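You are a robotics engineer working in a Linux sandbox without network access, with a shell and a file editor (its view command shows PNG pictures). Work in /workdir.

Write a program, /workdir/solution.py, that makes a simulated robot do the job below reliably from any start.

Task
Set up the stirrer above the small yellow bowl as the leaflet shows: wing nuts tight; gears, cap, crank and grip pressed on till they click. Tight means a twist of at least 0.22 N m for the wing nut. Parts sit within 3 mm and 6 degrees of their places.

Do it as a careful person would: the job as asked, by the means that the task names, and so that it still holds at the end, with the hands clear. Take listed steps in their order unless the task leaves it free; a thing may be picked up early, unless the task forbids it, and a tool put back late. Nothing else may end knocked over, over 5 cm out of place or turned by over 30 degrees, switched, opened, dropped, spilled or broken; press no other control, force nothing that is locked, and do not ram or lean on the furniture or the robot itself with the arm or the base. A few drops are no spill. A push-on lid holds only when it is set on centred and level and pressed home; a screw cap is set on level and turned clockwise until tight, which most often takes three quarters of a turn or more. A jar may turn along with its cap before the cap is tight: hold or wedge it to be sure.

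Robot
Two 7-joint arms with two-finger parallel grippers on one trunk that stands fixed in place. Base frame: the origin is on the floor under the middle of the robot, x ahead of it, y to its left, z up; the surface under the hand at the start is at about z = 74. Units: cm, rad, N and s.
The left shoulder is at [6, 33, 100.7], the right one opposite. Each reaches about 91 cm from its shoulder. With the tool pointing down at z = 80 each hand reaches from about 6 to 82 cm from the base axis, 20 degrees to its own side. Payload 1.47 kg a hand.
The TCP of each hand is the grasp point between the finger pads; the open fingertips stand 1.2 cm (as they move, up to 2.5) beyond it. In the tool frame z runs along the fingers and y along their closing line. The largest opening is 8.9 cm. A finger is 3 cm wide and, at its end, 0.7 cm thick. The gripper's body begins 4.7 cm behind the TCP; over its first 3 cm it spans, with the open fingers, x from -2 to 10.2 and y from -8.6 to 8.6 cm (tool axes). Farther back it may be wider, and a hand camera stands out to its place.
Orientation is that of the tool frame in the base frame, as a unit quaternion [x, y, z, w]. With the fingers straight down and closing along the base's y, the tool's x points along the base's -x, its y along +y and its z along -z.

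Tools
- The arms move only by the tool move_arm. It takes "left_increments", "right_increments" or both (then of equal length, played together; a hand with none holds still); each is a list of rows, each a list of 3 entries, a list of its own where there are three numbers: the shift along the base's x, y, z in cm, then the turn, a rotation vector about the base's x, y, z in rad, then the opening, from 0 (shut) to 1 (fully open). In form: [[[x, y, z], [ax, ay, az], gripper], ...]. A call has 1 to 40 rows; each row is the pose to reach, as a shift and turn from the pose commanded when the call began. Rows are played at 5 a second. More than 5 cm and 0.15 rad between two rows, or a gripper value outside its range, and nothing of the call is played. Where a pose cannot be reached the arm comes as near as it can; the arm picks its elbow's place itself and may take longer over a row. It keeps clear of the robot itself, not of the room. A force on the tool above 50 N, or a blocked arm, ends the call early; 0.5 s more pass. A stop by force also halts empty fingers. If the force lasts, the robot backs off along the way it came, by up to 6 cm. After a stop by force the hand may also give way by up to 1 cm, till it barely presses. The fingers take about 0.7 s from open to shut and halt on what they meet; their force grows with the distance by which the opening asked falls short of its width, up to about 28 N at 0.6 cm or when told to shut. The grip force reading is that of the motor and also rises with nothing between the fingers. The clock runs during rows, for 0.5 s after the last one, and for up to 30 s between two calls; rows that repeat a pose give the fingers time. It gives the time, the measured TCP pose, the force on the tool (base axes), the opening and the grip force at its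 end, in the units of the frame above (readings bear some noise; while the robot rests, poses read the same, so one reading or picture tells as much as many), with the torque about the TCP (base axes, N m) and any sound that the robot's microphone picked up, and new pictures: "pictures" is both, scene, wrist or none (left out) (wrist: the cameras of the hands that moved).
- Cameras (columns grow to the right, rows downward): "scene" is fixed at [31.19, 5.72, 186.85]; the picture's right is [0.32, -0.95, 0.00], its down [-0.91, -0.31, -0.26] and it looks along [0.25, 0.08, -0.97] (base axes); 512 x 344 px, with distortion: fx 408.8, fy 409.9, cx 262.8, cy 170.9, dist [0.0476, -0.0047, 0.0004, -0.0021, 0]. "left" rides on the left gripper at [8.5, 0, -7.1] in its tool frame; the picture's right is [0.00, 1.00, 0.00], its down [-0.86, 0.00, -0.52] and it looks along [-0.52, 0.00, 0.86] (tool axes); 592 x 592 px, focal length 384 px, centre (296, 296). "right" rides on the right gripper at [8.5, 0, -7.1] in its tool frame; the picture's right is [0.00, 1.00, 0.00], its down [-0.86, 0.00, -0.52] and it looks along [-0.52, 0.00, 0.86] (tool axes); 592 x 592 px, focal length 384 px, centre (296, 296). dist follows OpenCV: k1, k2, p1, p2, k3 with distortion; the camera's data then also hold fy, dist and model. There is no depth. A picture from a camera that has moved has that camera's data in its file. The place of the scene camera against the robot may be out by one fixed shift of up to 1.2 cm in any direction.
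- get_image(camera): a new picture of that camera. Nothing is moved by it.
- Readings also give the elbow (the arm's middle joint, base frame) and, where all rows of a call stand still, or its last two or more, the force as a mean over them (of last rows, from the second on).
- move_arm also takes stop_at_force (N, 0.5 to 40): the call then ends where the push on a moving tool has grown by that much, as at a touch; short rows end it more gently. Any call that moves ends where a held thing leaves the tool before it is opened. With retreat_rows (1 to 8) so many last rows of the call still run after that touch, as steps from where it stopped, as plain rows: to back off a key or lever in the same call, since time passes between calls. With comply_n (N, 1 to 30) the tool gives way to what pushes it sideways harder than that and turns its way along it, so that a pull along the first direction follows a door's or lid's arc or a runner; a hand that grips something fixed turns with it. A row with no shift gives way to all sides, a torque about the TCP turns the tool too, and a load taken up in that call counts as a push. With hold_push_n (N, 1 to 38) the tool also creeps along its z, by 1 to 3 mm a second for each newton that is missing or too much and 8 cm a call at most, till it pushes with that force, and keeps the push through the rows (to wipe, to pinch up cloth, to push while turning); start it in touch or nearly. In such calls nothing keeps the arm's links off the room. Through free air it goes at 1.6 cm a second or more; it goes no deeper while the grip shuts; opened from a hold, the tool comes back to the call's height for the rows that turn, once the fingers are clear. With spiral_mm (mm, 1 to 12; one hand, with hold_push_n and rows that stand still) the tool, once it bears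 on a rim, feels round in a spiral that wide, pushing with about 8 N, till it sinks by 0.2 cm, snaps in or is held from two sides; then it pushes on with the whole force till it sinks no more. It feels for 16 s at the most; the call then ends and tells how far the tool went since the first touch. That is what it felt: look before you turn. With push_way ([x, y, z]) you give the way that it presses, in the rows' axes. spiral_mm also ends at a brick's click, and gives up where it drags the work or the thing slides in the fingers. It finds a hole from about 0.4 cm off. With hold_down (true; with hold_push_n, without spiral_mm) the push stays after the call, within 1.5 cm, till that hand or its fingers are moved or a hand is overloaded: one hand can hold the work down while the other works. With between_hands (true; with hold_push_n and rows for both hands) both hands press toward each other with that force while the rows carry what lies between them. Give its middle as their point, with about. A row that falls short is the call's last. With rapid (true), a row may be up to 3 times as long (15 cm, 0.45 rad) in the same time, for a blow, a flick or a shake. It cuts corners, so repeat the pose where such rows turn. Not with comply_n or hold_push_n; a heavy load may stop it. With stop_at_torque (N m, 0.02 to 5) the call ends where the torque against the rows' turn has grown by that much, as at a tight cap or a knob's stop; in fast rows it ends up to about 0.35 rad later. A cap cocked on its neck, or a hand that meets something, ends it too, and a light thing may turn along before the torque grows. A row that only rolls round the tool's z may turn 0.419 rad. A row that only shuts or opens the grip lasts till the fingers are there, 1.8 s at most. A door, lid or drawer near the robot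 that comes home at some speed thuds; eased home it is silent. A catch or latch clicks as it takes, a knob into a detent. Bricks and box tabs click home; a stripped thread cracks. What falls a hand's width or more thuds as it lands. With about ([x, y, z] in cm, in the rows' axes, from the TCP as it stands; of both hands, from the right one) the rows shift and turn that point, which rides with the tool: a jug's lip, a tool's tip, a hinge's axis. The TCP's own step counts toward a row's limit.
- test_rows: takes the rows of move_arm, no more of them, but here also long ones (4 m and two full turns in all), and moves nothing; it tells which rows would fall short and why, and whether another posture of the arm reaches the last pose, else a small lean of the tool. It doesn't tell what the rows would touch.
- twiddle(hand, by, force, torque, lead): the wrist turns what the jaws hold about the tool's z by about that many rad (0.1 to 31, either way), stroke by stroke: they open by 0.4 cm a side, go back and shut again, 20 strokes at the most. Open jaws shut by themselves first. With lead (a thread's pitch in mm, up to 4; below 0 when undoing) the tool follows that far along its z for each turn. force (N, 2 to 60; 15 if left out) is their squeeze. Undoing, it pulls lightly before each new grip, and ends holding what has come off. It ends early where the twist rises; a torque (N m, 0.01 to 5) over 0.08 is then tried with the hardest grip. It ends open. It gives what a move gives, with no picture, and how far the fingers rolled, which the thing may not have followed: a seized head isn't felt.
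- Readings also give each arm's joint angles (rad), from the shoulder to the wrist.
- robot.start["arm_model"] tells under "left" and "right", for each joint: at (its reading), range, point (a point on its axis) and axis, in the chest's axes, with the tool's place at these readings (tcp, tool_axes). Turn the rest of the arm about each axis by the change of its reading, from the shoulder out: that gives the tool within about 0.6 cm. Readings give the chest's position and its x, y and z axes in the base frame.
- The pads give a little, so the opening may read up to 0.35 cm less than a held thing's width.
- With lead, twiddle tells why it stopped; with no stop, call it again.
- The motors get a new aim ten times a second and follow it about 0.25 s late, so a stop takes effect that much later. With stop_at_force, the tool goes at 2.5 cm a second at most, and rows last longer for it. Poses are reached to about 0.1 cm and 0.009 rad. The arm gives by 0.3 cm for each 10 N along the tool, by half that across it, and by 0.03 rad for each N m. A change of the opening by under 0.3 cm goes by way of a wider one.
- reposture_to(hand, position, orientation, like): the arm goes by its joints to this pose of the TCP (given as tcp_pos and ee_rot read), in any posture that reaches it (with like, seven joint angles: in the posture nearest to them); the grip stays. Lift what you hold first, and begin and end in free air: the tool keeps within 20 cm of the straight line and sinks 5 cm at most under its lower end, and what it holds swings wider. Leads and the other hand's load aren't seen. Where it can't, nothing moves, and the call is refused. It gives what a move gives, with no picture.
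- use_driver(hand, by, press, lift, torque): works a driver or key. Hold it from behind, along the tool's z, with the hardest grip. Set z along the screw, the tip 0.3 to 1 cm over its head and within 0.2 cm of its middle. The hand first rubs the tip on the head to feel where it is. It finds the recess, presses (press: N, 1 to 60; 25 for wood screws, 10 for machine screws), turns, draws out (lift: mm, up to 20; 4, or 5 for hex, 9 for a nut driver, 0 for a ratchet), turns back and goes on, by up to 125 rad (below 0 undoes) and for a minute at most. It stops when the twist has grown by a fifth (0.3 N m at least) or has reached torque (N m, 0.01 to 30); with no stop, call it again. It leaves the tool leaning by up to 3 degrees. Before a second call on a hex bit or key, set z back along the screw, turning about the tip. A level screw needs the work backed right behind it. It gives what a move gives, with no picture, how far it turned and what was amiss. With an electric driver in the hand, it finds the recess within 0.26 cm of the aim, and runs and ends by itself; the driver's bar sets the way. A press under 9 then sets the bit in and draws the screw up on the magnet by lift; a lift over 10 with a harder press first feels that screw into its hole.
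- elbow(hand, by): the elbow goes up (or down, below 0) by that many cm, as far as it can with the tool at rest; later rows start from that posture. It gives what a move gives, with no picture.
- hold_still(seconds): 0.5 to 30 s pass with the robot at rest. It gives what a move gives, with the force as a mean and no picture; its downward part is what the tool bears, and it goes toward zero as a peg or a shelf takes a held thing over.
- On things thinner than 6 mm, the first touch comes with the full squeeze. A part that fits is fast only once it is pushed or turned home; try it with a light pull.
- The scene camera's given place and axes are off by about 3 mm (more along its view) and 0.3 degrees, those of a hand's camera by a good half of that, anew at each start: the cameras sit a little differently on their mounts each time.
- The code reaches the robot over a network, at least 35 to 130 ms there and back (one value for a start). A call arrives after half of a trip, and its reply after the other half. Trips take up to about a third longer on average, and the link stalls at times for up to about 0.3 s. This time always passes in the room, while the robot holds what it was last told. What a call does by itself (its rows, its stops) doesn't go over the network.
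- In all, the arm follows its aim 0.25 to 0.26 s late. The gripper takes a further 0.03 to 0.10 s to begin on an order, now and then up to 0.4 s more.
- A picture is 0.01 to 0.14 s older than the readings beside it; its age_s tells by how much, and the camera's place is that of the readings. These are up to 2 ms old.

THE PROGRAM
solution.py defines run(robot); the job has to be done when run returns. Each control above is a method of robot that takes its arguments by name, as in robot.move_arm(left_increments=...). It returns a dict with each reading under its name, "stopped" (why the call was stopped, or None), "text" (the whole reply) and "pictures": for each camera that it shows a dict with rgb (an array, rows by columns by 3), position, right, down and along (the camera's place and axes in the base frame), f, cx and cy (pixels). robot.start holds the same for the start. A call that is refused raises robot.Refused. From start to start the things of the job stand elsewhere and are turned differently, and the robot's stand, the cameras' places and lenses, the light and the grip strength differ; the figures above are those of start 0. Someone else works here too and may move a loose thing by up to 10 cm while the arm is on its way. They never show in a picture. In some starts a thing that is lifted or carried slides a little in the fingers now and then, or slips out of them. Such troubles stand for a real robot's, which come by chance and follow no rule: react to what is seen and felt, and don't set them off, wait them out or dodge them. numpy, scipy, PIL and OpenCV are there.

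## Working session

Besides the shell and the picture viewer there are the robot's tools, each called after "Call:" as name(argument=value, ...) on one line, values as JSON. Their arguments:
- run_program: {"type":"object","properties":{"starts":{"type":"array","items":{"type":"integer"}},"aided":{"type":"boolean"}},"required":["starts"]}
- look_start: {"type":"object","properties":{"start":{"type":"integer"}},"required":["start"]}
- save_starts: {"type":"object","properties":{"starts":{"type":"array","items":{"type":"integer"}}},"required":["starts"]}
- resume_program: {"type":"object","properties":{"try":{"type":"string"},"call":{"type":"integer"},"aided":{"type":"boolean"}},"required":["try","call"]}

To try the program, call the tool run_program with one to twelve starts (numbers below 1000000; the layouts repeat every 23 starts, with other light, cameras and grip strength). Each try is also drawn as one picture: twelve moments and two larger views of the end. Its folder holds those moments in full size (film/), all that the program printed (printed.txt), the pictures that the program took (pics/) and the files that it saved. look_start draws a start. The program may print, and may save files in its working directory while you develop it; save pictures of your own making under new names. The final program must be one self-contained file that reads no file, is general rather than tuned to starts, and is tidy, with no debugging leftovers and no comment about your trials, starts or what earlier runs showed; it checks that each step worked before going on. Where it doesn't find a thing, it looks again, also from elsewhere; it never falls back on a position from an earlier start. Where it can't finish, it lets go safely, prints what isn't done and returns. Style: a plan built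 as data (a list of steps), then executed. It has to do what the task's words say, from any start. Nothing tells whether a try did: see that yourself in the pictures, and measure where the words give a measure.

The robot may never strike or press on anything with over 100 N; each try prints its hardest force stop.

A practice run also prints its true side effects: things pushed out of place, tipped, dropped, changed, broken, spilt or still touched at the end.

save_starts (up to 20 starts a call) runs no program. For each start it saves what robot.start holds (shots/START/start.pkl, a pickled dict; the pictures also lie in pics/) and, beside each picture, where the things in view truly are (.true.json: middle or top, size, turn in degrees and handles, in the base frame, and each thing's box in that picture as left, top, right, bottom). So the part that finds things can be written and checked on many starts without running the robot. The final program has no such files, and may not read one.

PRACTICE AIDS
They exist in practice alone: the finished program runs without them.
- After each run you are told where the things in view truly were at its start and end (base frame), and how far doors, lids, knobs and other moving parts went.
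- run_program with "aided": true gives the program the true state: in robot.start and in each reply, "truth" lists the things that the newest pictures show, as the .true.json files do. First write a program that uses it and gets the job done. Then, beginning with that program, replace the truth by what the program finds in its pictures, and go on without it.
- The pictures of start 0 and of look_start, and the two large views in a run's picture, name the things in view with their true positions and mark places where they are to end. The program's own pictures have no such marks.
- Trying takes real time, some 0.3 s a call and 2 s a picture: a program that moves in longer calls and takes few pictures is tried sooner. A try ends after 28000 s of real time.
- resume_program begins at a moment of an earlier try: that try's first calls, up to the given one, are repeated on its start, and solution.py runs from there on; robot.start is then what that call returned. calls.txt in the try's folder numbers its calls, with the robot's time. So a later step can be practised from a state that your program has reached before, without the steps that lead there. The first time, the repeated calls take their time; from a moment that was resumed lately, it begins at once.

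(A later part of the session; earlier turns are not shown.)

```bash
cd /workdir; cat src/40_arm.py src/50_room.py
```

```text
# ---------------------------------------------------------------- the arms

DOWN = frame(rotation=np.diag([-1.0, 1.0, -1.0]))


def pointing(yaw, pitch=0.0):
    """The tool down, pitched away from its camera, and turned; at yaw 0 the camera is on the -x side."""
    return turn(Z * yaw) @ turn(-Y * pitch) @ DOWN


class Trouble(Exception):
    """A step did not go as planned; it may be tried again."""


class Chain:
    """An arm's kinematics, for many postures at once."""

    def __init__(self, start, name):
        model = start["arm_model"][name]
        axes, origin = np.array(start["chest axes"]).T, np.array(start["chest position"])
        self.zero, self.limits = np.array(model["at"]), np.array(model["range"])
        self.points = np.array(model["point"]) @ axes.T + origin
        self.axes = np.array([unit(axes @ axis) for axis in model["axis"]])
        self.tool = frame(axes @ model["tcp"] + origin, axes @ np.array(model["tool_axes"]).T)
        self.roll_sense = np.sign(self.axes[6] @ self.tool[:3, 2])
        self.cross = [np.cross(np.eye(3), axis) for axis in self.axes]

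    def forward(self, joints):
        """Tool poses, and the place and axis of each joint."""
        rotation, offset = np.tile(np.eye(3), (len(joints), 1, 1)), np.zeros((len(joints), 3))
        points, axes = [], []
        for point, axis, cross, angle in zip(self.points, self.axes, self.cross, (joints - self.zero).T):
            points.append(rotation @ point + offset)
            axes.append(rotation @ axis)
            angle = angle[:, None, None]
            rotation = rotation @ (np.eye(3) + np.sin(angle) * cross + (1 - np.cos(angle)) * (cross @ cross))
            offset = points[-1] - rotation @ point
        poses = np.tile(np.eye(4), (len(joints), 1, 1))
        poses[:, :3, :3], poses[:, :3, 3] = rotation, offset
        return poses @ self.tool, np.stack(points, 1), np.stack(axes, 1)

    def solve(self, poses, near=None):
        """Joint angles for tool poses (elbow up, or near given angles), and which poses are in reach."""
        poses = np.reshape(poses, (-1, 4, 4))
        rest = np.tile([0, 0.1, 0, 1.9, 0, 1.3, 0], (len(poses), 1))
        wrist = poses[:, :3, 3] - 24.7 * poses[:, :3, 2] - self.points[0]
        rest[:, 0] = np.arctan2(wrist[:, 1], wrist[:, 0]) * self.axes[0, 2]
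        if near is None:
            joints = rest.copy()
            left = np.swapaxes(self.forward(joints)[0][:, :3, :3], 1, 2) @ poses[:, :3, :3]
            joints[:, 6] = self.roll_sense * np.arctan2(left[:, 1, 0] - left[:, 0, 1], left[:, 0, 0] + left[:, 1, 1])
        else:
            joints = np.array(np.broadcast_to(near, rest.shape))
        for count in range(32 if near is None else 16):
            now, points, axes = self.forward(joints)
            spin = Rotation.from_matrix(poses[:, :3, :3] @ np.swapaxes(now[:, :3, :3], 1, 2)).as_rotvec()
            miss = np.c_[(poses - now)[:, :3, 3] / 30, spin]
            columns = np.concatenate([np.cross(axes, now[:, None, :3, 3] - points) / 30, axes], 2)
            jacobian = np.swapaxes(columns, 1, 2)
            step = (rest - joints) * (0.1, 0, 0.4, 0, 0.15, 0, 0) * (near is None and count < 22)
            wanted = miss[..., None] - jacobian @ step[..., None]
            step += (columns @ np.linalg.solve(jacobian @ columns + 1e-3 * np.eye(6), wanted))[..., 0]
            joints += step / np.maximum(1, np.abs(step).max(1, keepdims=True) / 0.35)
            joints[:, :6] = np.clip(joints[:, :6], self.limits[:6, 0] + 0.1, self.limits[:6, 1] - 0.1)
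            joints[:, [3, 5]] = np.maximum(joints[:, [3, 5]], (0.6, 0.25))
        if near is None:
            joints[:, 6] = wrap(joints[:, 6])
        return joints, (np.linalg.norm(miss, axis=1) < 2e-3) & (np.abs(joints[:, 6]) < self.limits[6, 1] - 0.12)


class Arm:
    """One arm with its hand and camera: its readings and its plain moves."""

    def __init__(self, robot, name):
        self.robot, self.name = robot, name
        self.chain = Chain(robot.start, name)
        self.camera_error, self.camera_offset, self.tint = np.eye(4), np.zeros(3), (0.2, -0.33)
        self.held, self.grasp = None, None
        self.shunned = []
        self.note(robot.start)
        self.opening = self.width
        self.camera_offset = View(robot.start["pictures"][name], self).tool[:3, 3] - self.pose[:3, 3]

    def note(self, reply):
        reading = {key[len(self.name) + 1:]: value for key, value in reply.items() if key.startswith(self.name)}
        self.pose = frame(reading["tcp_pos"], Rotation.from_quat(reading["ee_rot"]).as_matrix())
        self.joints, self.width = np.array(reading["joint angles"]), reading["gripper_width"]
        self.force = np.array(reading.get("mean force", reading["ft_force"]))
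        self.torque = np.array(reading["wrist_torque"])
        self.stopped, self.clicked = reply["stopped"], "click" in reply["text"].partition("heard:")[2]
        if self.held:
            self.held.pose = self.pose @ inverse(self.grasp)

    def play(self, steps, opening=None, **options):
        """Plays rows, each a shift and a turn from the present pose, with one opening in cm or one for each."""
        openings = np.broadcast_to(self.opening if opening is None else opening, len(steps))
        self.opening = openings[-1]
        rows = [[step[:3].tolist(), step[3:].tolist(), float(min(width / FULL_WIDTH, 1))]
                for step, width in zip(steps, openings)]
        self.note(self.robot.move_arm(**{self.name + "_increments": rows}, **options))

    def follow(self, poses, opening=None, **options):
        self.play([difference(pose, self.pose) for pose in poses], opening, **options)

    def glide(self, goal, pace=3.0, opening=None, rest=1, **options):
        """Goes straight to a pose, by at most pace cm a row, easing in and out."""
        step = difference(goal, self.pose)
        count = int(min(36, max(np.linalg.norm(step[:3]) / pace, np.linalg.norm(step[3:]) / 0.1))) + 1
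        shares = np.arange(1, count + 1) / count
        shares -= 0.4 * np.sin(2 * np.pi * shares) / (2 * np.pi)
        self.play(np.outer(np.r_[shares, np.ones(rest)], step), opening, **options)

    def aim(self, goal, **options):
        """Goes to a pose and takes up what is left of the way."""
        self.glide(goal, **options)
        if not self.stopped and np.linalg.norm(difference(goal, self.pose) * (1, 1, 0.5, 6, 6, 6)) > 0.07:
            self.glide(goal)

    def set_width(self, width):
        self.follow([self.pose], width)

    def sweep(self, postures):
        """Takes the tool, at an even and moderate speed, along the path that it has in some postures."""
        poses = self.chain.forward(postures)[0]
        steps = np.array([difference(new, old) for old, new in zip(poses, poses[1:])]).reshape(-1, 2, 3)
        ends = np.r_[0, np.cumsum((np.linalg.norm(steps, axis=2) / (4.2, 0.125)).max(1) + 1e-6)]
        calls = int(ends[-1] / 36) + 1
        rows = np.arange(int(ends[-1] / calls) + 3)
        shares = np.cumsum(np.minimum(np.minimum(rows + 1, len(rows) - rows), 3))
        for call in range(calls):
            along = (call + shares / shares[-1]) * ends[-1] / calls
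            self.follow(self.chain.forward(np.array([np.interp(along, ends, angles) for angles in postures.T]).T)[0])
            self.check_way()

    def swing(self, goal, joints):
        """Goes to a pose by the joints, or else along the tool's path on that way."""
        orientation = Rotation.from_matrix(goal[:3, :3]).as_quat()
        try:
            self.note(self.robot.reposture_to(hand=self.name, position=goal[:3, 3].tolist(),
                                              orientation=orientation.tolist(), like=joints.tolist()))
        except self.robot.Refused:
            self.sweep(np.linspace(self.joints, joints, 30))
        self.check_way()

    def is_at(self, goal):
        return np.linalg.norm(difference(goal, self.pose) * (1, 1, 1, 12, 12, 12)) < 1.2

    @property
    def slipped(self):
        return bool(self.held) and (self.width < 0.25 or "left the tool" in (self.stopped or ""))

    def check_way(self):
        """Raises Trouble if the last move was stopped or the load is gone."""
        if self.slipped:
            raise Trouble(f"the {self.held.shape.name} slipped out")
        if self.stopped:
            raise Trouble(f"the {self.name} arm was stopped: {self.stopped}")

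    def picture(self):
        return View(self.robot.get_image(camera=self.name)["pictures"][self.name], self)


# ---------------------------------------------------------------- the room

def hand_solids(width):
    return finger_solids(round(width, 1)) + HAND_BODY


class Obstacles:
    """The table and the surfaces of some things."""

    def __init__(self, things):
        self.cloud = np.vstack([np.zeros((0, 3))] + [thing.cloud for thing in things])

    def gap(self, pose, solids, limit=3.0):
        """How far some solids at a pose stay off, up to a limit."""
        points = np.vstack([solid.points for solid in solids])
        local = apply(inverse(pose), self.cloud)
        local = local[((local > points.min(0) - limit) & (local < points.max(0) + limit)).all(1)]
        least = min(limit, apply(pose, points)[:, 2].min() - TABLE)
        for solid in solids:
            near = local[((local - solid.centre) ** 2).sum(1) < (solid.radius + least) ** 2]
            least = solid.distance(near).min(initial=least)
        return least

    def link_gap(self, joint_points):
        """How far the forearm and the wrist stay off."""
        least = joint_points[3:, 2].min() - TABLE
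        for a, b in ((joint_points[3], joint_points[4]), (joint_points[4], joint_points[6])):
            near = self.cloud[self.cloud[:, 2] > min(a[2], b[2]) - 12] - a
            along = np.clip(near @ (b - a) / ((b - a) @ (b - a)), 0, 1)
            least = np.linalg.norm(near - np.outer(along, b - a), axis=1).min(initial=least)
        return least - 6.5


TABLE_GRID = np.stack([*np.meshgrid(np.arange(14, 116), np.arange(-90, 120)), np.full((210, 102), TABLE)], -1)


def raised(pose, height):
    return shift(z=height) @ pose


class Room:
    """The two arms, what is known of the things on the table, and the ways between them."""

    def __init__(self, robot):
        self.left, self.right = self.arms = [Arm(robot, name) for name in ("left", "right")]
        self.things, self.base, self.leaflet = [], None, None
        self.wood_votes, self.table_edges = np.zeros(TABLE_GRID.shape[:2]), None
        self.feet = [Thing(POST, shift(*arm.chain.points[0][:2], TABLE)) for arm in self.arms]
        self.active = None

    def obstacles(self, *without):
        held = [arm.held for arm in self.arms]
        return Obstacles(thing for thing in self.things + self.feet if thing not in without and thing not in held)

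    def gaps(self, arm, postures, obstacles):
        """How far the arm, its hand and its load stay off in each posture."""
        poses, points, _ = arm.chain.forward(postures)
        for pose, joint_points in zip(poses, points):
            gap = min(obstacles.gap(pose, hand_solids(arm.width)), obstacles.link_gap(joint_points))
            if arm.held:
                shape = arm.held.shape
                gap = min(gap, obstacles.gap(pose @ inverse(arm.grasp), shape.solids + shape.wires))
            yield gap

    def overhead(self, arm, pose, joints, level):
        """A pose at a level above another, drawn toward the shoulder if need be, with its joints."""
        height = max(level - pose[2, 3], 0)
        if height < 1:
            return pose, joints
        inward = unit((arm.chain.points[0] - pose[:3, 3]) * (1, 1, 0))
        poses = [frame(height * (Z + share * inward)) @ pose for share in (0, 0.4, 0.8, 1.2)]
        postures, within = arm.chain.solve(poses, near=joints)
        return (poses[within.argmax()], postures[within.argmax()]) if within.any() else (pose, joints)

    def travel(self, arm, goal, joints):
        """Takes the hand to a pose, over whatever stands in the way."""
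        self.use(arm)
        obstacles = self.obstacles()
        wanted, ways = min(2.5, *self.gaps(arm, np.array([arm.joints, joints]), obstacles)), []
        for level in min(arm.pose[2, 3], goal[2, 3]) + np.arange(0, 40, 4):
            start, first = self.overhead(arm, arm.pose, arm.joints, level)
            end, last = self.overhead(arm, goal, joints, level)
            count = int(np.abs(last - first)[:6].sum() * 20 + abs(last - first)[6] * 4) + 2
            legs = np.linspace(arm.joints, first, 6), np.linspace(first, last, count), np.linspace(last, joints, 6)
            up, across, down = (min(self.gaps(arm, leg, obstacles)) for leg in legs)
            ways.append((min(min(up, down) - wanted + 0.5, across - 2.8), start, end, legs))
            if ways[-1][0] >= 0:
                break
        spare, start, end, legs = max(ways, key=lambda way: way[0])
        if spare < -2:
            raise Trouble("there is no clear way")
        if arm.held:
            arm.sweep(np.vstack(legs))
            if not arm.is_at(goal):
                arm.swing(goal, joints)
        else:
            if start is not arm.pose:
                arm.glide(start, rest=0)
                arm.check_way()
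            arm.swing(end, legs[1][-1])
            if end is not goal:
                arm.glide(goal)
                arm.check_way()
        if not arm.is_at(goal):
            raise Trouble(f"the {arm.name} arm falls short")

    def use(self, arm):
        """Makes room for an arm by parking the other."""
        previous, self.active = self.active, arm
        if previous not in (None, arm):
            self.active = previous
            self.park(previous)
            self.active = arm

    def park(self, arm):
        side = 1 if arm is self.left else -1
        pose = frame((30, 60 * side, TABLE + 34)) @ pointing(np.pi + side * 0.8)
        self.travel(arm, pose, arm.chain.solve(pose)[0][0])

    def look(self, arm, target, distance, yaw=None, pitch=-0.4, floor=TABLE):
        """A picture of a point from about that far, if the arm can take one."""
        options = list(itertools.product(np.arange(12) * np.pi / 6, (-0.5, -0.3, -0.1, 0.1), (0, 4, 8)))
        poses = [frame(target) @ pointing(y, p) @ frame(-MOUNT[:3, 3] - MOUNT[:3, 2] * (distance + more))
                 for y, p, more in options]
        postures, within = arm.chain.solve(poses)
        costs = [(0.3 * abs(joints[6] - arm.joints[6]) if yaw is None else abs(wrap(y - yaw)))
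                 + 3 * abs(p - pitch) + 0.05 * more for (y, p, more), joints in zip(options, postures)]
        obstacles = self.obstacles()
        for k in np.argsort(costs):
            if within[k] and poses[k][2, 3] >= floor and min(self.gaps(arm, postures[[k]], obstacles)) > 2.9:
                self.travel(arm, poses[k], postures[k])
                return arm.picture()
        return None

    def nearest_arm(self, point):
        return min(self.arms, key=lambda arm: np.linalg.norm(arm.chain.points[0] - point))

    def chart_table(self, views):
        """Adds what some views show of the table's wood, and outlines the table anew."""
        for view in views:
            votes = np.pad((2.0 * view.colours["wood"] - view.unblocked)[2:-2, 2:-2], 2)
            self.wood_votes += view.sample(votes, view.project(TABLE_GRID))
        wood = cv2.morphologyEx((self.wood_votes > 0).astype(np.uint8), cv2.MORPH_OPEN, np.ones((3, 3), np.uint8))
        _, labels = cv2.connectedComponents(wood, connectivity=4)
        near = np.bincount(labels[np.linalg.norm(TABLE_GRID - self.base.pose[:3, 3], axis=-1) < 28])
        table = np.isin(labels, np.flatnonzero(near > 0.2 * near[1:].max())) & (labels > 0)
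        self.table_edges = ConvexHull(TABLE_GRID[table][:, :2]).equations

    def on_table(self, points):
        """How far within the table's edge some points all are."""
        return -(np.atleast_2d(points)[:, :2] @ self.table_edges[:, :2].T + self.table_edges[:, 2]).max()

    def allowed(self, point):
        """Whether a loose part may lie at a point: on the table, and not behind the leaflet's face."""
        ahead, aside, _ = apply(inverse(self.leaflet.pose), point)
        return self.on_table(point) > 0.3 and not (ahead > 0 and abs(aside) < 21)

    def survey(self):
        """Looks over the table, and finds the things on it and the cameras' errors."""
        for arm in self.arms:
            arm.glide(raised(arm.pose, TABLE + 36 - arm.pose[2, 3]), rest=0)
        self.active = self.right
        high = TABLE + 30
        views = [self.look(self.left, (55, 20, TABLE), 48, 0.5, -0.3, high)]
        self.base = find_large(BASE, views, (55, 20), (25, 25))
        self.things = [self.base]
        middle = self.base.pose[:3, 3]
        for x, y, yaw, pitch in SURVEY:
            arm = self.left if y > 0 else self.right
            views.append(self.look(arm, middle + (x, y, 0), 40, yaw, pitch, high))
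        views = [view for view in views if view]
        fit([], views, (), (16, 12, 8, 5, 3, 2), arms=self.arms)
        fit([self.base], views, (), (8, 5, 4, 3, 2, 2))
        if self.base.pose[1, 0] < 0:
            self.base.pose = self.base.pose @ turn(Z * np.pi)
        for shape, offset, span, yaws in LARGE:
            self.things.append(find_large(shape, views, middle[:2] + offset, span, self.things, yaws))
        self.leaflet = self.things[1]
        self.chart_table(views)
        wanted = [shape for shape in LOOSE for _ in range(shape.count)]
        self.things += find_small(wanted, views, self.things, self.allowed)
        fit(self.things, views, self.things, (4, 3, 2, 2), arms=self.arms)
        self.trace("survey", views)

    def two_looks(self, spot):
        """Pictures of a spot from two sides."""
        for arm in self.active, self.nearest_arm(spot):
            first = np.linalg.norm(arm.chain.points[0] - spot) < 80 and self.look(arm, spot, 32, floor=TABLE + 20)
            if first:
                second = self.look(arm, spot, 32, yaw_of(arm.pose @ DOWN) + 1.6, floor=TABLE + 20)
                return [first, second] if second else [first]
        return []

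    def find_near(self, shape, spot):
        """Looks for a thing round a spot; returns it, or None."""
        views = self.two_looks(np.r_[spot[:2], TABLE])
        self.trace("search", views)
        if not views:
            return None
        self.chart_table(views)
        if shape.colour:
            return next(iter(find_small([shape], views, self.things, self.allowed)), None)
        others = [thing for thing in self.things if thing.shape is not shape and not (shape is BASE and thing.carrier)]
        thing = find_large(shape, views, spot[:2], (16, 16), others)
        return thing if edge_match([thing], views, others) > 0.3 else None

    def search(self, shape, spots):
        """Looks for a missing thing round one spot after another."""
        for spot in spots:
            thing = self.find_near(shape, spot)
            if thing:
                self.things.append(thing)
                return thing
        return None

    def search_table(self, shape):
        side = -1 if shape in (BOWL, WHITE, RED) else 1
        self.search(shape, [self.base.pose[:3, 3] + (x, side * y, 0) for x, y in SEARCH])


SEARCH = ((-10, -25), (15, -25), (15, -50), (-10, -50), (-16, 0), (14, 4), (15, 30), (-10, 30), (5, 52))
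SURVEY = ((-12, 2, QUARTER, -0.3), (12, 10, np.pi, -0.5), (14, 38, np.pi, -0.5), (-10, 36, -QUARTER, -0.3),
          (-14, -44, -QUARTER, -0.3), (12, -44, np.pi, -0.5), (12, -18, np.pi, -0.5), (-14, -18, QUARTER, -0.3))
LARGE = ((LEAFLET, (18, 0), (14, 14), np.arange(-0.2, 0.21, 0.02)), (BOWL, (-8, 30), (25, 30), None),
         (BRIDGE, (0, 0), (35, 25), None), (RACK, (5, 30), (16, 16), None), (STRIP, (0, -32), (16, 16), None))
```

```bash
cd /workdir; cat src/60_grasps.py src/80_plan.py dev/x_trace.py dev/x_1.py
```

```text
# ---------------------------------------------------------------- choosing grasps

TILTS = [0.0] + [side * tilt for tilt in (0.2, 0.4, 0.6, 0.8, 1.0, 1.25, 1.5, 1.8, 2.1) for side in (1, -1)]
HOVER = 9.0


def spins(period):
    return [turn(Z * angle) for angle in np.arange(0, 2 * np.pi - 0.01, period or np.pi / 12)]


def steepness(pose):
    """The angle between the fingers and the plumb line."""
    return math.acos(np.clip(-pose[2, 2], -1, 1))


def levelled(thing):
    """The pose of a thing; if it is round and lies, rolled so that its y is level."""
    axis = thing.pose[:3, 2]
    if thing.shape.period or axis[2] > 0.99:
        return thing.pose
    across = unit(np.cross(Z, axis))
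    return frame(thing.pose[:3, 3], np.array([np.cross(across, axis), across, axis]).T)


def grasp_on(hold, tilt):
    """The tool's pose, in a thing's frame, at which the pads' lowest corner meets the hold's low end."""
    rise = 1.5 * (abs(math.cos(tilt)) + abs(math.sin(tilt)))
    return hold.pose @ shift(z=rise) @ pointing(0, tilt) @ shift(z=1.5 - tip_reach(hold.width))


def off_table(pose, width):
    """A tool pose, lifted in the plane of the pads as far as the fingertips need."""
    fingers = finger_solids(round(width, 1)) + finger_solids(round(min(width + 1.4, FULL_WIDTH), 1))
    lowest = min(apply(pose, solid.points)[:, 2].min() for solid in fingers)
    upward = Z - pose[2, 1] * pose[:3, 1]
    return frame(upward / upward[2] * max(TABLE + 0.2 - lowest, 0)) @ pose


def bite(hold, grasp):
    """How long a piece of the hold lies between the pads."""
    line = apply(inverse(grasp) @ hold.pose, np.outer(np.linspace(0, hold.length, 40), Z))
    depth = tip_reach(hold.width) - line[:, 2]
    return hold.length * np.mean((np.abs(line[:, 0]) < 1.5) & (depth > -0.01) & (depth < 4))


@dataclass
class Reach:
    """One way for a hand to come to a thing or to a place."""

    cost: float
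    pose: np.ndarray
    hover: np.ndarray
    joints: np.ndarray
    opening: float
    spin: np.ndarray        # the move that shows no change in the thing and that this way takes for granted


def awkwardness(arm, pose):
    """The cost of a tool pose: for leaning, for reaching across, and for being like one that failed."""
    across = max(-pose[1, 3] * np.sign(arm.chain.points[0, 1]) - 15, 0)
    failures = sum(np.linalg.norm(difference(pose, failed) * (1, 1, 1, 12, 12, 12)) < 4 for failed in arm.shunned)
    return steepness(pose) ** 2 + 3 * pose[2, 1] ** 2 + 0.002 * across ** 2 + 0.7 * failures


def best_reach(arm, options, width, around, everything):
    """The best Reach among options of (spin, poses from the innermost to the hover), or None."""
    options = [(spin, poses) for spin, poses in options if np.linalg.norm(poses[0][:3, 3] - arm.chain.points[0]) < 92]
    if not options:
        return None
    inner, within = arm.chain.solve([poses[0] for _, poses in options])
    options, inner = list(itertools.compress(options, within)), inner[within]
    if not options:
        return None
    outer, within = arm.chain.solve([poses[-1] for _, poses in options], near=inner)
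    within &= np.maximum(np.abs(inner[:, 6]), np.abs(outer[:, 6])) < 2.75
    costs = ([awkwardness(arm, poses[0]) for _, poses in options] + 0.04 * np.abs(outer - arm.joints).max(1)
             + 0.03 * np.abs(outer[:, 6]) + 0.1 * inner[:, 4] ** 2
             + np.maximum(1 - np.minimum(inner[:, 3], outer[:, 3]), 0))
    best = None
    for k in sorted(np.flatnonzero(within), key=lambda k: costs[k]):
        if best and best.cost <= costs[k]:
            break
        spin, poses = options[k]
        if min(map(everything.link_gap, arm.chain.forward(np.array([inner[k], outer[k]]))[1])) < 1:
            continue
        for spare in (2.0, 1.4, 0.8):
            opening = min(width + spare, FULL_WIDTH)
            if everything.gap(poses[0], hand_solids(opening), 0.1) < 0.08:
                continue
            gap = min(around.gap(raised(pose, 0.8), hand_solids(opening), 1.0) for pose in poses)
            cost = costs[k] + 1.5 * (1 - gap) ** 2 + 0.15 * (2 - spare) ** 2
            if gap > 0.15 and (not best or cost < best.cost):
                best = Reach(cost, poses[0], poses[-1], outer[k], opening, spin)
            if gap > 0.9:
                break
    return best


@dataclass
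class Place:
    """Where a thing is to go, and how it gets there from above."""

    pose: np.ndarray
    period: float           # the turns about its z that are as good; 0 for any
    depth: float = 0.0      # how far it sinks after its first possible touch
    drop: float = 0.0       # how far above its seat it may be let go
    tilt: float = 3.0       # the greatest angle of the fingers to its z


@dataclass
class Pick:
    """One way for an arm to take a thing."""

    arm: Arm
    hold: Hold
    grasp: np.ndarray       # the tool's pose in the thing's frame
    reach: Reach

    @property
    def cost(self):
        return self.reach.cost + self.hold.cost


def pick_at(arm, thing, hold, tilt, around):
    """The best Pick by one arm at one hold and tilt, or None."""
    pose, moves, options = levelled(thing), spins(thing.shape.period), []
    if thing.shape.flip is not None:
        moves += [thing.shape.flip @ spin for spin in moves]
    for spin in moves:
        tool = pose @ spin @ grasp_on(hold, tilt)
        if steepness(tool) < 1.15 and abs(tool[2, 1]) < 0.56 + 0.25 * abs(hold.pose[2, 1]):
            tool = off_table(tool, hold.width)
            if bite(hold, inverse(pose @ spin) @ tool) > min(0.6 * hold.length, 1.2):
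                options.append((spin, [tool @ shift(z=-back) for back in (0, 2, 5, HOVER)]))
    everything = Obstacles([thing])
    if options and everything.gap(options[0][1][0], finger_solids(round(hold.width + 0.5, 1)), 0.1) < -0.1:
        return None
    everything.cloud = np.vstack([everything.cloud, around.cloud])
    reach = best_reach(arm, options, hold.width, around, everything)
    return reach and Pick(arm, hold, inverse(pose @ reach.spin) @ reach.pose, reach)


def picks(arms, thing, around, most_tilt=3.0):
    """The ways to take a thing, the straightest first."""
    for tilt, hold, arm in itertools.product(TILTS, thing.shape.holds, arms):
        pick = abs(tilt) <= most_tilt and pick_at(arm, thing, hold, tilt, around)
        if pick:
            yield pick


def reach_place(arm, place, width, grasp, around):
    heights = np.linspace(place.drop, place.depth + 4.5, 4)
    tools = [(spin, place.pose @ spin @ grasp) for spin in spins(place.period)]
    options = [(spin, [raised(tool, height) for height in heights]) for spin, tool in tools if steepness(tool) < 1.65]
    return best_reach(arm, options, width, around, around)


def best_pick(candidates, place, around, good=0.0):
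    """The Pick that brings a thing to a place at the least cost, or at a good one, with that cost."""
    least, best = np.inf, None
    for pick in candidates:
        lean = steepness(place.pose @ pick.grasp) ** 2 if place.pose[2, 2] > 0.99 else 0.0
        if least < lean + 0.3 or least < good:
            break
        put = pick.cost + lean < least and reach_place(pick.arm, place, pick.hold.width, pick.grasp, around)
        if put and pick.cost + put.cost < least:
            least, best = pick.cost + put.cost, pick
    return least, best


def make_plan():
    """The leaflet's steps in their order; x runs along the base toward the robot's left."""
    sides = (("left", ROD_SPREAD), ("right", -ROD_SPREAD))
    plan, level = [Step("bowl", BOWL, "base", shift(z=PLATE_TOP), 1.5)], PLATE_TOP
    for shape, height in ((PILLAR, 8.15), (CLAMP, 1.0), (SPACER, 2.2)):
        plan += [Step(f"{side} {shape.name}", shape, "base", shift(x, 0, level) @ turn(Z * np.pi * (x > 0)),
                      ROD_TOP - level, stop=1.0 if shape is PILLAR else 0.0) for side, x in sides]
        level += height
    plan.append(Step("bridge", BRIDGE, "base", shift(z=level), ROD_TOP - level))
    level += 1.2
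    plan += [Step(f"{side} wing nut", NUT, "base", shift(x, 0, level), ROD_TOP - level, "screw", 0.75)
             for side, x in sides]
    return plan + [
        Step("white beater", WHITE, "bridge", shift(BEATER_SPREAD, 0, 1.2), 11.1),
        Step("red beater", RED, "bridge", shift(-BEATER_SPREAD, 0, 1.2), 11.1),
        Step("left gear", GEAR, "white beater", shift(z=1.5), 3.0, "press", 0.5),
        Step("right gear", GEAR, "red beater", shift(z=1.5), 3.9, "press", 0.5),
        Step("crank", CRANK, "red beater", shift(z=3.5) @ turn(Z * np.pi), 1.9, "press", 0.5),
        Step("cap", CAP, "white beater", shift(z=3.5), 1.0, "press", 0.5),
        Step("grip", GRIP, "crank", shift(CRANK_THROW, 0, 2.8), 1.45, "press", 0.5)]


import pickle,time,re,traceback,os
LOG=open('log.txt','w',buffering=1); SHOTS=[]; STATE={'clock':0,'step':'','calls':0}
ALL={s.name:s for s in (BASE,RACK,STRIP,LEAFLET,BOWL,BRIDGE,POST)+LOOSE}
def f(v,n=2): return '['+' '.join(f'{x:.{n}f}' for x in np.ravel(v))+']'
def dd(a,b):
    d=difference(a,b); return f(d[:3])+f(np.degrees(d[3:]),1)
def log(*a): print(f"{STATE['clock']:5.0f}",*a,file=LOG)
class Counted:
    def __init__(s,r): s._r=r; s.start=r.start; s.Refused=r.Refused
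    def __getattr__(s,n):
        def call(**k):
            STATE['calls']+=1; return getattr(s._r,n)(**k)
        return call
_note=Arm.note
def note(self,reply):
    _note(self,reply); STATE['clock']=reply['clock']
    STATE.setdefault('keys',set(reply)); new=set(reply)-STATE['keys']
    STATE["keys"]|=new
    extra=[l for l in reply['text'].split('\n') if not re.match(r'(clock|left_|right_|chest|stops so far|stopped in|\w+ joints allow)',l) and l.strip()]
    st=re.sub(r'; the commanded.*|\(\w+ hand\)|stopped in ','',reply['stopped'] or '').replace('the force on the tool changed by as much as was asked','force')
    if extra or st: log('      ~',st,'|',' / '.join(extra)[:200])
Arm.note=note
_vi=View.__init__
def vi(self,picture,arm):
    _vi(self,picture,arm); self.raw=picture
View.__init__=vi
def trace(self,tag,thing=None,view=None,before=None,pick=None,direct=None):
    route=pick
    if thing is None: return log(tag)
    if tag in('survey','search'):
        k=STATE[tag]=STATE.get(tag,0)+1
        pickle.dump([dict(v.raw,hand=v.arm.name,tag='s',width=v.width,offset=v.arm.camera_offset) for v in thing],open('views.pkl' if tag=='survey' and k==1 else f'{tag}{k}.pkl','wb'))
        pickle.dump({a.name:a.camera_offset for a in self.arms},open('offsets.pkl','wb'))
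        return log(tag,len(self.things),[dd(a.camera_error,np.eye(4)) for a in self.arms] if tag=='survey' else '')
    arm=self.active; s=f'{tag} {thing.shape.name}'
    if route: s+=f' {route.arm.name} direct={direct} hold {thing.shape.holds.index(route.hold)} cost {route.cost:.2f} steep {steepness(route.reach.pose):.2f} open {route.reach.opening:.1f} at {f(thing.pose[:3,3],1)}'
    if before is not None: s+=' d'+dd(thing.pose,before)
    if view:
        v=view; O=[t for t in self.things if np.linalg.norm(t.pose-thing.pose)>0 and not(t.shape in(thing.shape,) or t.shape.tips is thing.shape)]
        s+=f' edge {edge_match([thing],[v],O):.2f}'+(f' col {colour_match(thing,v):.2f}' if thing.shape.colour else '')
        if not hasattr(v,'number'):
            v.number=STATE['n']=STATE.get('n',0)+1; cv2.imwrite(f'v{v.number:03d}.png',v.rgb.astype(np.uint8)[...,::-1])
        s+=f' #{v.number}'
        name=thing.shape.name if thing.shape.name!='tips' else 'tips '+[n for n,x in ALL.items() if x.tips is thing.shape][0]
        SHOTS.append(dict(tag=tag,step=STATE['step'],n=v.number,shape=name,pose=thing.pose,before=before,cam={k:x for k,x in v.raw.items() if k!='rgb'},hand=v.arm.name,err=v.arm.camera_error,width=v.width,tool=arm.pose,tint=v.arm.tint,things=[(t.shape.name,t.pose) for t in self.things]))
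        pickle.dump(SHOTS,open('shots.pkl','wb'))
    elif not route: s+=f' w {arm.width:.2f} F{f(arm.force,1)} T{f(arm.torque)} j7 {arm.joints[6]:.2f}'
    log('  ',s)
Room.trace=trace
class Saver(pickle.Pickler):
    def persistent_id(s,o):
        if isinstance(o,Counted): return ('robot',)
        if isinstance(o,list) and o and isinstance(o[0],Step): return ('plan',)
        if isinstance(o,Shape): return ('shape',o.name)
        if isinstance(o,type) and o.__name__ in('Worker','Arm','Chain','Thing'): return ('class',o.__name__)
def checkpoint(w,k):
    with open(f'cp{k:02d}.pkl','wb') as o: Saver(o).dump((w,STATE['calls']))
    log(f'== cp{k:02d} call',STATE['calls'],STATE['step'])
def restore(path,robot):
    class Loader(pickle.Unpickler):
        def persistent_load(s,p): return robot if p[0]=='robot' else make_plan() if p[0]=='plan' else ALL[p[1]] if p[0]=='shape' else globals()[p[1]]
    w,STATE['calls']=Loader(open(path,'rb')).load()
    for a in w.arms:
        a.chain.roll_sense=np.sign(a.chain.axes[6]@a.chain.tool[:3,2]); a.opening=a.width; a.__dict__.setdefault('shunned',[])
    w.__dict__.setdefault('plan',make_plan()); w.__dict__.setdefault('cleared',[]); w.feet=[Thing(POST, shift(*arm.chain.points[0][:2], TABLE)) for arm in w.arms]
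    return w
Arm.trace=lambda self,d: log('        aim',f(d[:3]),f(np.degrees(d[3:]),1))

_print=print
def print(*a,**k):
    if 'not done' in str(a[0]) or len(a)>1: _print(*a,**k)
def run(robot):
    robot=Counted(robot); first=0
    if RESUME: w=restore(f'/workdir/runs/{RESUME[0]}/cp{RESUME[1]:02d}.pkl',robot); first=RESUME[1]; pickle.dump({a.name:a.camera_offset for a in w.arms},open('offsets.pkl','wb'))
    else: w=Worker(robot,make_plan()); w.survey(); w.mounted['base']=w.base; w.persist('clear',w.clear_site,8)
    for k,step in list(enumerate(w.plan))[first:LAST]:
        STATE['step']=step.name; checkpoint(w,k)
        try:
            if not w.perform(step): print('not done',step.name); break
        except Exception as e:
            log('!!',traceback.format_exc()[-700:]); print(step.name,repr(e)); break
    else: w.park(w.active)
```

```bash
cd /workdir; cat src/70_work.py
```

```text
# ---------------------------------------------------------------- the work

@dataclass(eq=False)
class Step:
    """One part of the leaflet and its place on a part mounted before."""

    name: str
    shape: Shape
    carrier: str
    seat: np.ndarray        # its pose in the carrier's frame
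    depth: float            # how far it slides down to get there
    finish: str = "set"     # "set", "screw" or "press"
    stop: float = 0.0       # how far above its seat the sliding ends


STILL = [np.zeros(6)]
DOWNWARD = [0, 0, -1]
THREAD_LENGTH, THREAD_PITCH, NUT_TORQUE = 1.47, 0.125, 0.33


def nearest_spin(pose, like):
    """A pose turned about its own z to be as like another as it can."""
    left = pose[:3, :3].T @ like[:3, :3]
    return pose @ turn(Z * math.atan2(left[1, 0] - left[0, 1], left[0, 0] + left[1, 1]))


def refit(thing, view, others, prior, reaches=(8, 6, 4, 3, 2, 2)):
    """The thing as a view shows it."""
    trial = Thing(thing.shape, thing.pose)
    fit([trial], [view], [other for other in others if other is not thing], reaches, [prior])
    if not thing.shape.period:
        trial.pose = nearest_spin(trial.pose, thing.pose)
    return trial


def displacement(thing, pose):
    """How far any point of a thing would move if it took a pose."""
    return np.linalg.norm(apply(pose, thing.shape.points) - apply(thing.pose, thing.shape.points), axis=1).max()


class Worker(Room):
    """Takes parts and mounts them."""

    def __init__(self, robot, plan):
        super().__init__(robot)
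        self.plan, self.mounted, self.cleared = plan, {}, []

    def loose(self, shape=None):
        return [thing for thing in self.things if thing.shape.holds and not thing.carrier and shape in (None, thing.shape)]

    def place_for(self, step):
        period = 0.0 if step.finish == "screw" else step.shape.period
        tilt = {"set": 1.6, "press": 0.8, "screw": 0.0}[step.finish]
        drop = step.stop if step.finish == "set" else 0.0
        return Place(self.planned(step.carrier).pose @ step.seat, period, step.depth, drop, tilt)

    def planned(self, name):
        """A part as it is mounted, or as it will be."""
        if name in self.mounted:
            return self.mounted[name]
        step = next(step for step in self.plan if step.name == name)
        return Thing(step.shape, self.planned(step.carrier).pose @ step.seat)

    def next_step(self, shape):
        return next((step for step in self.plan if step.shape is shape and step.name not in self.mounted), None)

    def site(self, step):
        """What stays on the table, and the stirrer as it will stand before a step."""
        fixtures = [thing for thing in self.things if not thing.shape.holds] + self.feet
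        return fixtures + [self.planned(earlier.name) for earlier in self.plan[:self.plan.index(step)]]

    def resting_places(self, thing, rest):
        """Free places on the table where a thing could be put down, the handiest first."""
        others = [other for other in self.things if other is not thing] + self.site(self.plan[-1])
        shape, tree = thing.shape, cKDTree(Obstacles(others).cloud[:, :2])
        spots = corners(np.arange(32, 72, 3), np.arange(-60, 76, 3), (TABLE,))
        reaches = np.array([np.linalg.norm((spots - arm.chain.points[0])[:, :2], axis=1) for arm in self.arms])
        clear = tree.query(spots[:, :2])[0]
        far = reaches.max(0) if self.nearest_arm(thing.heart) is self.right else np.abs(reaches[0] - 46) + 50
        upright, tried = not shape.period and rest == (0, 0), []
        for k in np.argsort(np.maximum(far, 58) - 2 * np.minimum(clear, 10)):
            if clear[k] < 4 or any(np.linalg.norm(spots[k] - spot) < 7 for spot in tried):
                continue
            for yaw in [0] if upright else np.arange(0, shape.period or 2 * np.pi, np.pi / 4):
                pose = resting(shape, rest, yaw, spots[k, :2])
                points = apply(pose, shape.cloud)
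                if tree.query(points[:, :2])[0].min() > 2.5 and self.on_table(points) > 6:
                    tried.append(spots[k])
                    yield Place(pose, shape.period)

    def plan_move(self, part):
        """A Pick and a resting place, if possible one from which the part can be mounted; or None."""
        around, step = self.obstacles(part), self.next_step(part.shape)
        candidates = sorted(picks(self.arms, part, around), key=lambda pick: pick.cost)
        place, later, fallback = self.place_for(step), Obstacles(self.site(step)), None
        present = min(part.shape.rests, key=lambda rest: np.linalg.norm(resting(part.shape, rest, 0)[2, :3] - levelled(part)[2, :3]))
        for rest in dict.fromkeys([part.shape.rests[0], present]) if candidates else ():
            for stop in itertools.islice(self.resting_places(part, rest), 24):
                pick = best_pick(candidates[:16], stop, around, 2.5)[1]
                if pick:
                    fallback = fallback or (pick, stop)
                    onward = picks(self.arms, Thing(part.shape, stop.pose), around, place.tilt)
                    if best_pick(onward, place, later, 3.0)[0] < 3.0:
                        return pick, stop
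        return fallback

    def lying_on(self, part):
        """The loose things that lie on a part."""
        tree = cKDTree(part.cloud)
        for other in self.loose():
            gaps, nearest = tree.query(other.cloud)
            rise = (other.cloud - part.cloud[nearest])[gaps < 0.7, 2]
            if other is not part and len(rise) and rise.mean() > 0.15:
                yield other

    def in_the_way(self, part):
        """A loose thing without which a part could be taken, or None."""
        tree = cKDTree(part.cloud)
        near = sorted(self.loose(), key=lambda other: tree.query(other.cloud)[0].min())[1:4]
        return next((other for other in near if any(picks(self.arms, part, self.obstacles(part, other)))), None)

    def move_aside(self, part, patience=2):
        """Puts a part in a handier place, after whatever keeps it from being taken."""
        move = self.plan_move(part)
        if move:
            self.trace("route", part, pick=move[0], direct=False)
            self.take(move[0], part)
            return self.put_down(move[0].arm, move[1])
        other = patience and self.in_the_way(part)
        if not other:
            raise Trouble(f"there is no way to take the {part.shape.name}")
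        self.move_aside(other, patience - 1)

    def others(self, thing):
        return [other for other in self.things if other is not thing]

    def forget(self, part):
        """Gives up what was known of a part, and looks for it round where it was."""
        self.things.remove(part)
        found = self.search(part.shape, [part.heart])
        if found and np.linalg.norm(found.heart - part.heart) < 0.6:
            found.needed = max(part.needed - 0.12, 0.2)

    def take(self, pick, part):
        arm, hold, reach = pick.arm, pick.hold, pick.reach
        part.pose = levelled(part) @ reach.spin
        arm.shunned.append(reach.pose)
        self.travel(arm, reach.hover, reach.joints)
        if arm.width < 6:
            arm.set_width(FULL_WIDTH)
        view, others = arm.picture(), self.others(part)
        seen = refit(part, view, others, lying_prior(part), (10, 7, 5, 3, 2))
        self.trace("hover", seen, view, part.pose)
        if match(seen, [view], others) < part.needed:
            self.forget(part)
            raise Trouble(f"the {part.shape.name} is not where it was")
        part.pose = seen.pose
        goal = off_table(part.pose @ pick.grasp, hold.width)
        arm.aim(goal @ shift(z=-4), opening=reach.opening)
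        arm.glide(goal, pace=0.5, stop_at_force=5)
        if not arm.stopped:
            arm.set_width(0)
        self.trace("closed", part)
        if arm.stopped or arm.width < 0.2 or abs(arm.width + 0.1 - hold.width) > 0.5 or not self.anchor(arm, part, hold):
            arm.set_width(reach.opening)
            arm.glide(reach.hover, pace=1.5)
            arm.set_width(FULL_WIDTH)
            self.forget(part)
            raise Trouble(f"the fingers missed the {part.shape.name}")
        self.lift(arm)
        arm.shunned.pop()

    def anchor(self, arm, part, hold):
        """Measures how the fingers have closed on a part that still lies; whether it is there."""
        middle = apply(inverse(arm.pose) @ part.pose @ hold.pose, Z * hold.length / 2)
        part.pose = frame(-middle[1] * arm.pose[:3, 1]) @ part.pose
        firm = lying_prior(part) is FLAT and abs(arm.pose[2, 1]) < 0.1
        spreads = (0.1, 0.1, 0.01, 0.003, 0.003, 0.05) if firm else (0.15, 0.15, 0.1, 0.03, 0.03, 0.05)
        view, others = arm.picture(), self.others(part)
        prior = stiffness(spreads, lever=apply(arm.pose, middle) - part.pose[:3, 3])
        seen = refit(part, view, others, prior, (12, 8, 6, 4, 3, 2))
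        self.trace("anchor", seen, view, part.pose)
        if match(seen, [view], others) > part.needed - 0.03:
            part.pose = seen.pose
            arm.held, arm.grasp = part, inverse(part.pose) @ arm.pose
        return arm.held is part

    def lift(self, arm):
        """Draws the held part clear of what is round it: straight up, or else back along the fingers."""
        obstacles, ways = self.obstacles(), []
        for way in Z, unit(0.3 * Z - arm.pose[:3, 2]):
            gaps = [obstacles.gap(frame(way * length) @ arm.held.pose, arm.held.shape.solids + arm.held.shape.wires)
                    for length in range(20)]
            poses = [frame(way * length) @ arm.pose for length in range(20)]
            length = next((k for k in range(4, 20) if gaps[k] > 2.8), 7)
            tightest = min(obstacles.gap(pose, hand_solids(arm.width), 0.3) for pose in poses[1:length])
            ways.append((min(min(gaps[1:length]) - gaps[0], 0) + tightest + 0.25 * (way is Z), poses[length]))
        arm.glide(max(ways, key=lambda way: way[0])[1], pace=1.5, rest=0)
        arm.check_way()

    def follow_slide(self, arm, view):
        """Takes account of how the held part has moved in the fingers."""
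        part, fits = arm.held, []
        pads = apply(arm.pose, Z * (tip_reach(arm.width) - 1))
        spreads = (0.3, 0.1, 0.3, 0.1, 0.1, 0.03) if part.shape is BOWL else (0.1, 0.02, 0.4, 0.003, 0.1, 0.01)
        for sink, swing in itertools.product((0, 0.4), (0, 0.12, -0.12, 0.3, -0.3)):
            slid = Thing(part.shape, frame(pads - sink * Z) @ turn(swing * arm.pose[:3, 1]) @ frame(-pads) @ part.pose)
            prior = stiffness(spreads, arm.pose[:3, :3], pads - part.pose[:3, 3])
            seen = refit(slid, view, (), prior, (14, 10, 7, 5, 3, 2))
            fits.append((edge_match([seen], [view]), seen))
            if fits[-1][0] > 0.62:
                break
        merit, seen = max(fits, key=lambda found: found[0] + 0.06 * (found is fits[0]))
        self.trace("held", seen, view, part.pose)
        if merit > 0.3 and displacement(part, seen.pose) > 0.12:
            part.pose, arm.grasp = seen.pose, inverse(seen.pose) @ arm.pose

    def follow_stirrer(self, view):
        """Takes account of how the stirrer has been shifted; whether the view leaves no doubt that it is there."""
        parts = list(self.mounted.values())
        whole, others = joined(parts), [thing for thing in self.things if thing not in parts]
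        seen = refit(whole, view, others, stiffness((0.5, 0.5, 0.002, 0.0002, 0.0002, 0.03)), (14, 10, 7, 5, 3, 2))
        before, after = (edge_match([thing], [view], others) for thing in (whole, seen))
        self.trace(f"stirrer {before:.2f} {after:.2f} {len(outline(whole, view, others)[0])} {difference(seen.pose, whole.pose)[[0, 1, 5]].round(3)}")
        if after > before + 0.08:
            self.move_along(self.base, seen.pose)
        return after > 0.18 or len(outline(whole, view, others)[0]) < 150

    def refit_carrier(self, thing, view):
        """Fits a thing that takes other parts."""
        if thing.shape.tips:
            spreads = (0.07, 0.07, 0.002, 0.0002, 0.0002, 0.005) if thing is self.base else (
                0.1, 0.1, 0.005, 0.001, 0.001, 0.05)
            seen = refit(Thing(thing.shape.tips, thing.pose), view, self.others(thing), stiffness(spreads), (6, 4, 3, 2, 2))
        else:
            seen = refit(thing, view, self.things, stiffness((0.05, 0.05, 0.01, 0.001, 0.001, 0.004)), (4, 3, 2, 2))
        self.trace("carrier", seen, view, thing.pose)
        self.move_along(thing, seen.pose)

    def move_along(self, thing, pose):
        """Gives a thing a new pose, and moves what it carries with it."""
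        change = pose @ inverse(thing.pose)
        for other in self.things:
            carrier = other
            while carrier and carrier is not thing:
                carrier = carrier.carrier
            if carrier:
                other.pose = change @ other.pose

    def find_base_again(self):
        base = self.find_near(BASE, self.base.pose[:3, 3])
        if not base:
            raise Trouble("the base is not in sight")
        self.move_along(self.base, base.pose @ turn(Z * np.pi * (base.pose[:3, 0] @ self.base.pose[:3, 0] < 0)))

    def bring(self, arm, place):
        """Carries what the hand holds to above a place, high enough to see past it if it can, and looks there."""
        reach = reach_place(arm, place, arm.width, arm.grasp, self.obstacles())
        if not reach:
            raise Trouble("the place is out of reach")
        poses = [raised(reach.hover, height) for height in (0, 3, 8)]
        postures, within = arm.chain.solve(poses, near=reach.joints)
        target = apply(place.pose, circle(0.5, place.depth + arm.held.shape.points[:, 2].min()))
        for k, pose in enumerate(poses):
            back = arm.grasp @ inverse(pose)
            eye, points = apply(arm.grasp, MOUNT[:3, 3]), apply(back, target)
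            within[k] &= not any(solid.hides(eye, points, 0.2).any() for solid in arm.held.shape.solids)
        arm.shunned.append(reach.pose)
        self.travel(arm, poses[within.argmax()], postures[within.argmax()])
        arm.shunned.pop()
        view = arm.picture()
        self.follow_slide(arm, view)
        return reach, view

    def let_go(self, arm, opening, height):
        arm.held = None
        arm.set_width(opening)
        back = arm.pose @ shift(z=-4.5)
        arm.glide(back, pace=1.2, rest=0)
        arm.glide(raised(back, height), opening=FULL_WIDTH)

    def put_down(self, arm, place):
        part = arm.held
        reach, _ = self.bring(arm, place)
        goal = place.pose @ reach.spin @ arm.grasp
        arm.glide(raised(goal, 1.2))
        arm.check_way()
        arm.glide(raised(goal, -0.3), pace=0.2, stop_at_force=3)
        self.trace("down", part, None, place.pose @ reach.spin)
        self.let_go(arm, reach.opening, 4)
        part.pose = place.pose @ reach.spin

    def sink(self, arm, seat, level):
        """Lowers the held part to a level above its seat, unless it bears on something; whether it is there freely."""
        start, torque = arm.held.pose[2, 3] - seat[2, 3], arm.torque
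        slow = np.linspace(min(start, level + 0.8), level, 7)[1:]
        levels = [*np.linspace(start, slow[0], int(abs(start - slow[0]) / 2) + 2)[1:], *slow[1:]]
        arm.play([np.r_[0, 0, height - start, 0, 0, 0] for height in levels], stop_at_force=5)
        self.trace("sunk", arm.held, None, seat)
        return arm.held.pose[2, 3] - seat[2, 3] < level + 0.22 and (
            level < 0 or np.linalg.norm((arm.torque - torque)[:2]) < 0.15)

    def wiggle(self, arm, radius):
        """Rubs the held part round in a small circle, bearing lightly, so that it can slip over an edge."""
        ring = [np.r_[radius * math.cos(a), radius * math.sin(a), -0.14, 0, 0, 0] for a in np.arange(10) * 0.7]
        arm.play(ring + [np.r_[0, 0, -0.14, 0, 0, 0]])
        self.trace(f"wiggle {radius}", arm.held)

    def slide_on(self, arm, step, seat):
        """Lowers the held part over the edges on its way, toward its seat; whether it gets there."""
        edges = [step.depth - 0.4] + [step.depth - THREAD_LENGTH - 0.4] * (step.carrier == "base")
        for level in [edge for edge in edges if edge > step.stop + 0.2] + [step.stop - 0.05]:
            radii = [0.13, 0.2, 0.3]
            while not self.sink(arm, seat, level):
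                if arm.slipped or not radii:
                    return False
                self.wiggle(arm, radii.pop(0))
        return not arm.slipped

    def press(self, arm, seat):
        for force in (10, 18, 26, 34):
            arm.play(STILL * 8, hold_push_n=force, push_way=DOWNWARD)
            self.trace(f"pressed {force}", arm.held, None, seat)
            if arm.clicked:
                return True
        return False

    def screw(self, arm, seat):
        """Turns the nut down in half turns till the twist says that it is tight."""
        nut, height = arm.held, arm.held.pose[2, 3] - seat[2, 3]

        def round_rod(pose, angles):
            return [seat @ turn(Z * angle) @ inverse(seat) @ pose for angle in angles]

        for _ in range(20):
            stroke = np.clip(2.0 - arm.chain.roll_sense * arm.joints[6], 0.2, np.pi)
            arm.follow(round_rod(arm.pose, np.linspace(0, -stroke, 24)[1:]), hold_push_n=3, stop_at_torque=NUT_TORQUE)
            self.trace("stroke", nut, None, seat)
            if arm.stopped and "torque" in arm.stopped:
                return True
            arm.held = None
            arm.set_width(5.6)
            height = max(height - THREAD_PITCH * stroke / (2 * np.pi), 0)
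            nut.pose = nearest_spin(raised(seat, height), nut.pose)
            centred_tool = nearest_spin(nut.pose @ grasp_on(NUT.holds[0], 0), arm.pose)
            arm.follow(round_rod(centred_tool, [*np.linspace(0, np.pi, 9), np.pi, np.pi]), [5.6] * 10 + [0], rapid=True)
            arm.held, arm.grasp = nut, inverse(nut.pose) @ arm.pose
            self.trace("regrip", nut, None, seat)
        return False

    def set_on(self, arm, step):
        """Carries the held part to its place and slides it on; returns the Reach, the seat and whether it is on."""
        carrier = self.mounted[step.carrier]
        reach, view = self.bring(arm, self.place_for(step))
        if not self.follow_stirrer(view):
            self.find_base_again()
            reach, view = self.bring(arm, self.place_for(step))
        self.refit_carrier(carrier, view)
        seat = carrier.pose @ step.seat @ reach.spin
        arm.aim(raised(seat @ arm.grasp, step.depth + 0.4))
        self.trace("above", arm.held, None, raised(seat, step.depth + 0.4))
        return reach, seat, not arm.slipped and self.slide_on(arm, step, seat)

    def mount(self, arm, step):
        part = arm.held
        reach, seat, on = self.set_on(arm, step)
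        if not on and not arm.slipped:
            self.lift(arm)
            reach, seat, on = self.set_on(arm, step)
            if not on and not arm.slipped:
                raise Trouble(f"the {step.name} does not go on")
        fast = step.finish == "set" or on and {"press": self.press, "screw": self.screw}[step.finish](arm, seat)
        self.let_go(arm, reach.opening, max(step.depth - 2, 3))
        self.confirm(arm, step, part, fast)

    def confirm(self, arm, step, part, fast):
        """Looks whether a part sits in its place, and notes it as mounted or as loose."""
        view, others, carrier = arm.picture(), self.others(part), self.mounted[step.carrier]
        self.follow_stirrer(view)
        seat, play, fits = carrier.pose @ step.seat, 0.3 if step.shape is BOWL else 0.1, []
        if step.finish == "screw":
            seat = nearest_spin(seat, part.pose)
        for height in 0, max(step.depth - THREAD_LENGTH, 0.5), step.depth:
            seen = refit(Thing(step.shape, raised(seat, height)), view, others, stiffness((play, play, 0.1, 0.02, 0.02, 0.2)))
            fits.append((match(seen, [view], others) + 0.1 * (height == 0), seen))
        merit, seen = max(fits, key=lambda found: found[0])
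        self.trace("mounted", seen, view, seat)
        error = difference(seen.pose, seat)
        seated = merit > 0.45 and max(np.linalg.norm(error[:2]), abs(error[2]), 3 * np.linalg.norm(error[3:])) < 0.23
        if fast and (seated or step.finish != "set"):
            part.pose = moved(seat, error * (1, 1, 0, 0, 0, 1) * seated)
            part.carrier, self.mounted[step.name] = carrier, part
            for thing in carrier, part:
                if thing.shape.tips:
                    self.refit_carrier(thing, view)
            return
        if merit > 0.55:
            part.pose = seen.pose
        else:
            self.forget(part)
        raise Trouble(f"the {step.name} is not home")

    def free_hands(self):
        """Puts down whatever a hand still holds after a trouble, or looks for what it has lost."""
        arm = self.active
        part = arm.held
        if arm.slipped:
            arm.held = None
            arm.glide(raised(arm.pose, 4), opening=FULL_WIDTH)
            self.forget(part)
        elif part:
            self.lift(arm)
            around = self.obstacles()
            for rest in part.shape.rests:
                for stop in itertools.islice(self.resting_places(part, rest), 24):
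                    if reach_place(arm, stop, arm.width, arm.grasp, around):
                        return self.put_down(arm, stop)
            raise Trouble(f"there is no place for the {part.shape.name}")

    def advance(self, step):
        """Mounts a step's part, or does the next thing that is needed for that."""
        if not self.loose(step.shape):
            self.search_table(step.shape)
        place, parts = self.place_for(step), self.loose(step.shape)
        if not parts:
            raise Trouble(f"no {step.shape.name} is in sight")
        seat = cKDTree(apply(place.pose, step.shape.cloud))
        blockers = [other for other in self.loose() if other not in parts and seat.query(other.cloud)[0].min() < 0.7]
        free = [part for part in parts if not any(self.lying_on(part))]
        if blockers or not free:
            return self.move_aside(blockers[0] if blockers else next(self.lying_on(parts[0])))
        routes = []
        for part in free:
            around = self.obstacles(part)
            routes.append((*best_pick(picks(self.arms, part, around, place.tilt), place, around), part))
        cost, pick, part = min(routes, key=lambda route: route[0])
        if not pick:
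            return self.move_aside(part)
        self.trace(f"route {cost:.1f}", part, pick=pick, direct=True)
        self.take(pick, part)
        self.mount(pick.arm, step)

    def persist(self, name, action, tries):
        """Repeats an action, with free hands, till it tells that its work is done; whether it is."""
        for _ in range(tries):
            try:
                self.free_hands()
                if action():
                    return True
            except Trouble as trouble:
                print(f"{name}: {trouble}")
                self.trace(f"!! {trouble}")
        return False

    def clear_site(self):
        """Moves one part that lies where the stirrer goes or would be shut in by it; whether none is left."""
        stirrer = cKDTree(Obstacles(self.planned(step.name) for step in self.plan).cloud)
        for part in self.loose():
            site = Obstacles(self.site(self.next_step(part.shape)))
            if part.shape is not BOWL and self.cleared.count(part) < 2 and (
                    stirrer.query(part.cloud)[0].min() < 1.0
                    or not any(pick.cost < 2.5 for pick in picks(self.arms, part, site))):
                self.cleared.append(part)
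                self.move_aside(part)
                return False
        return True

    def perform(self, step):
        """Works at a step till it is done; whether it is."""
        return self.persist(step.name, lambda: self.advance(step) or step.name in self.mounted, 12)
```

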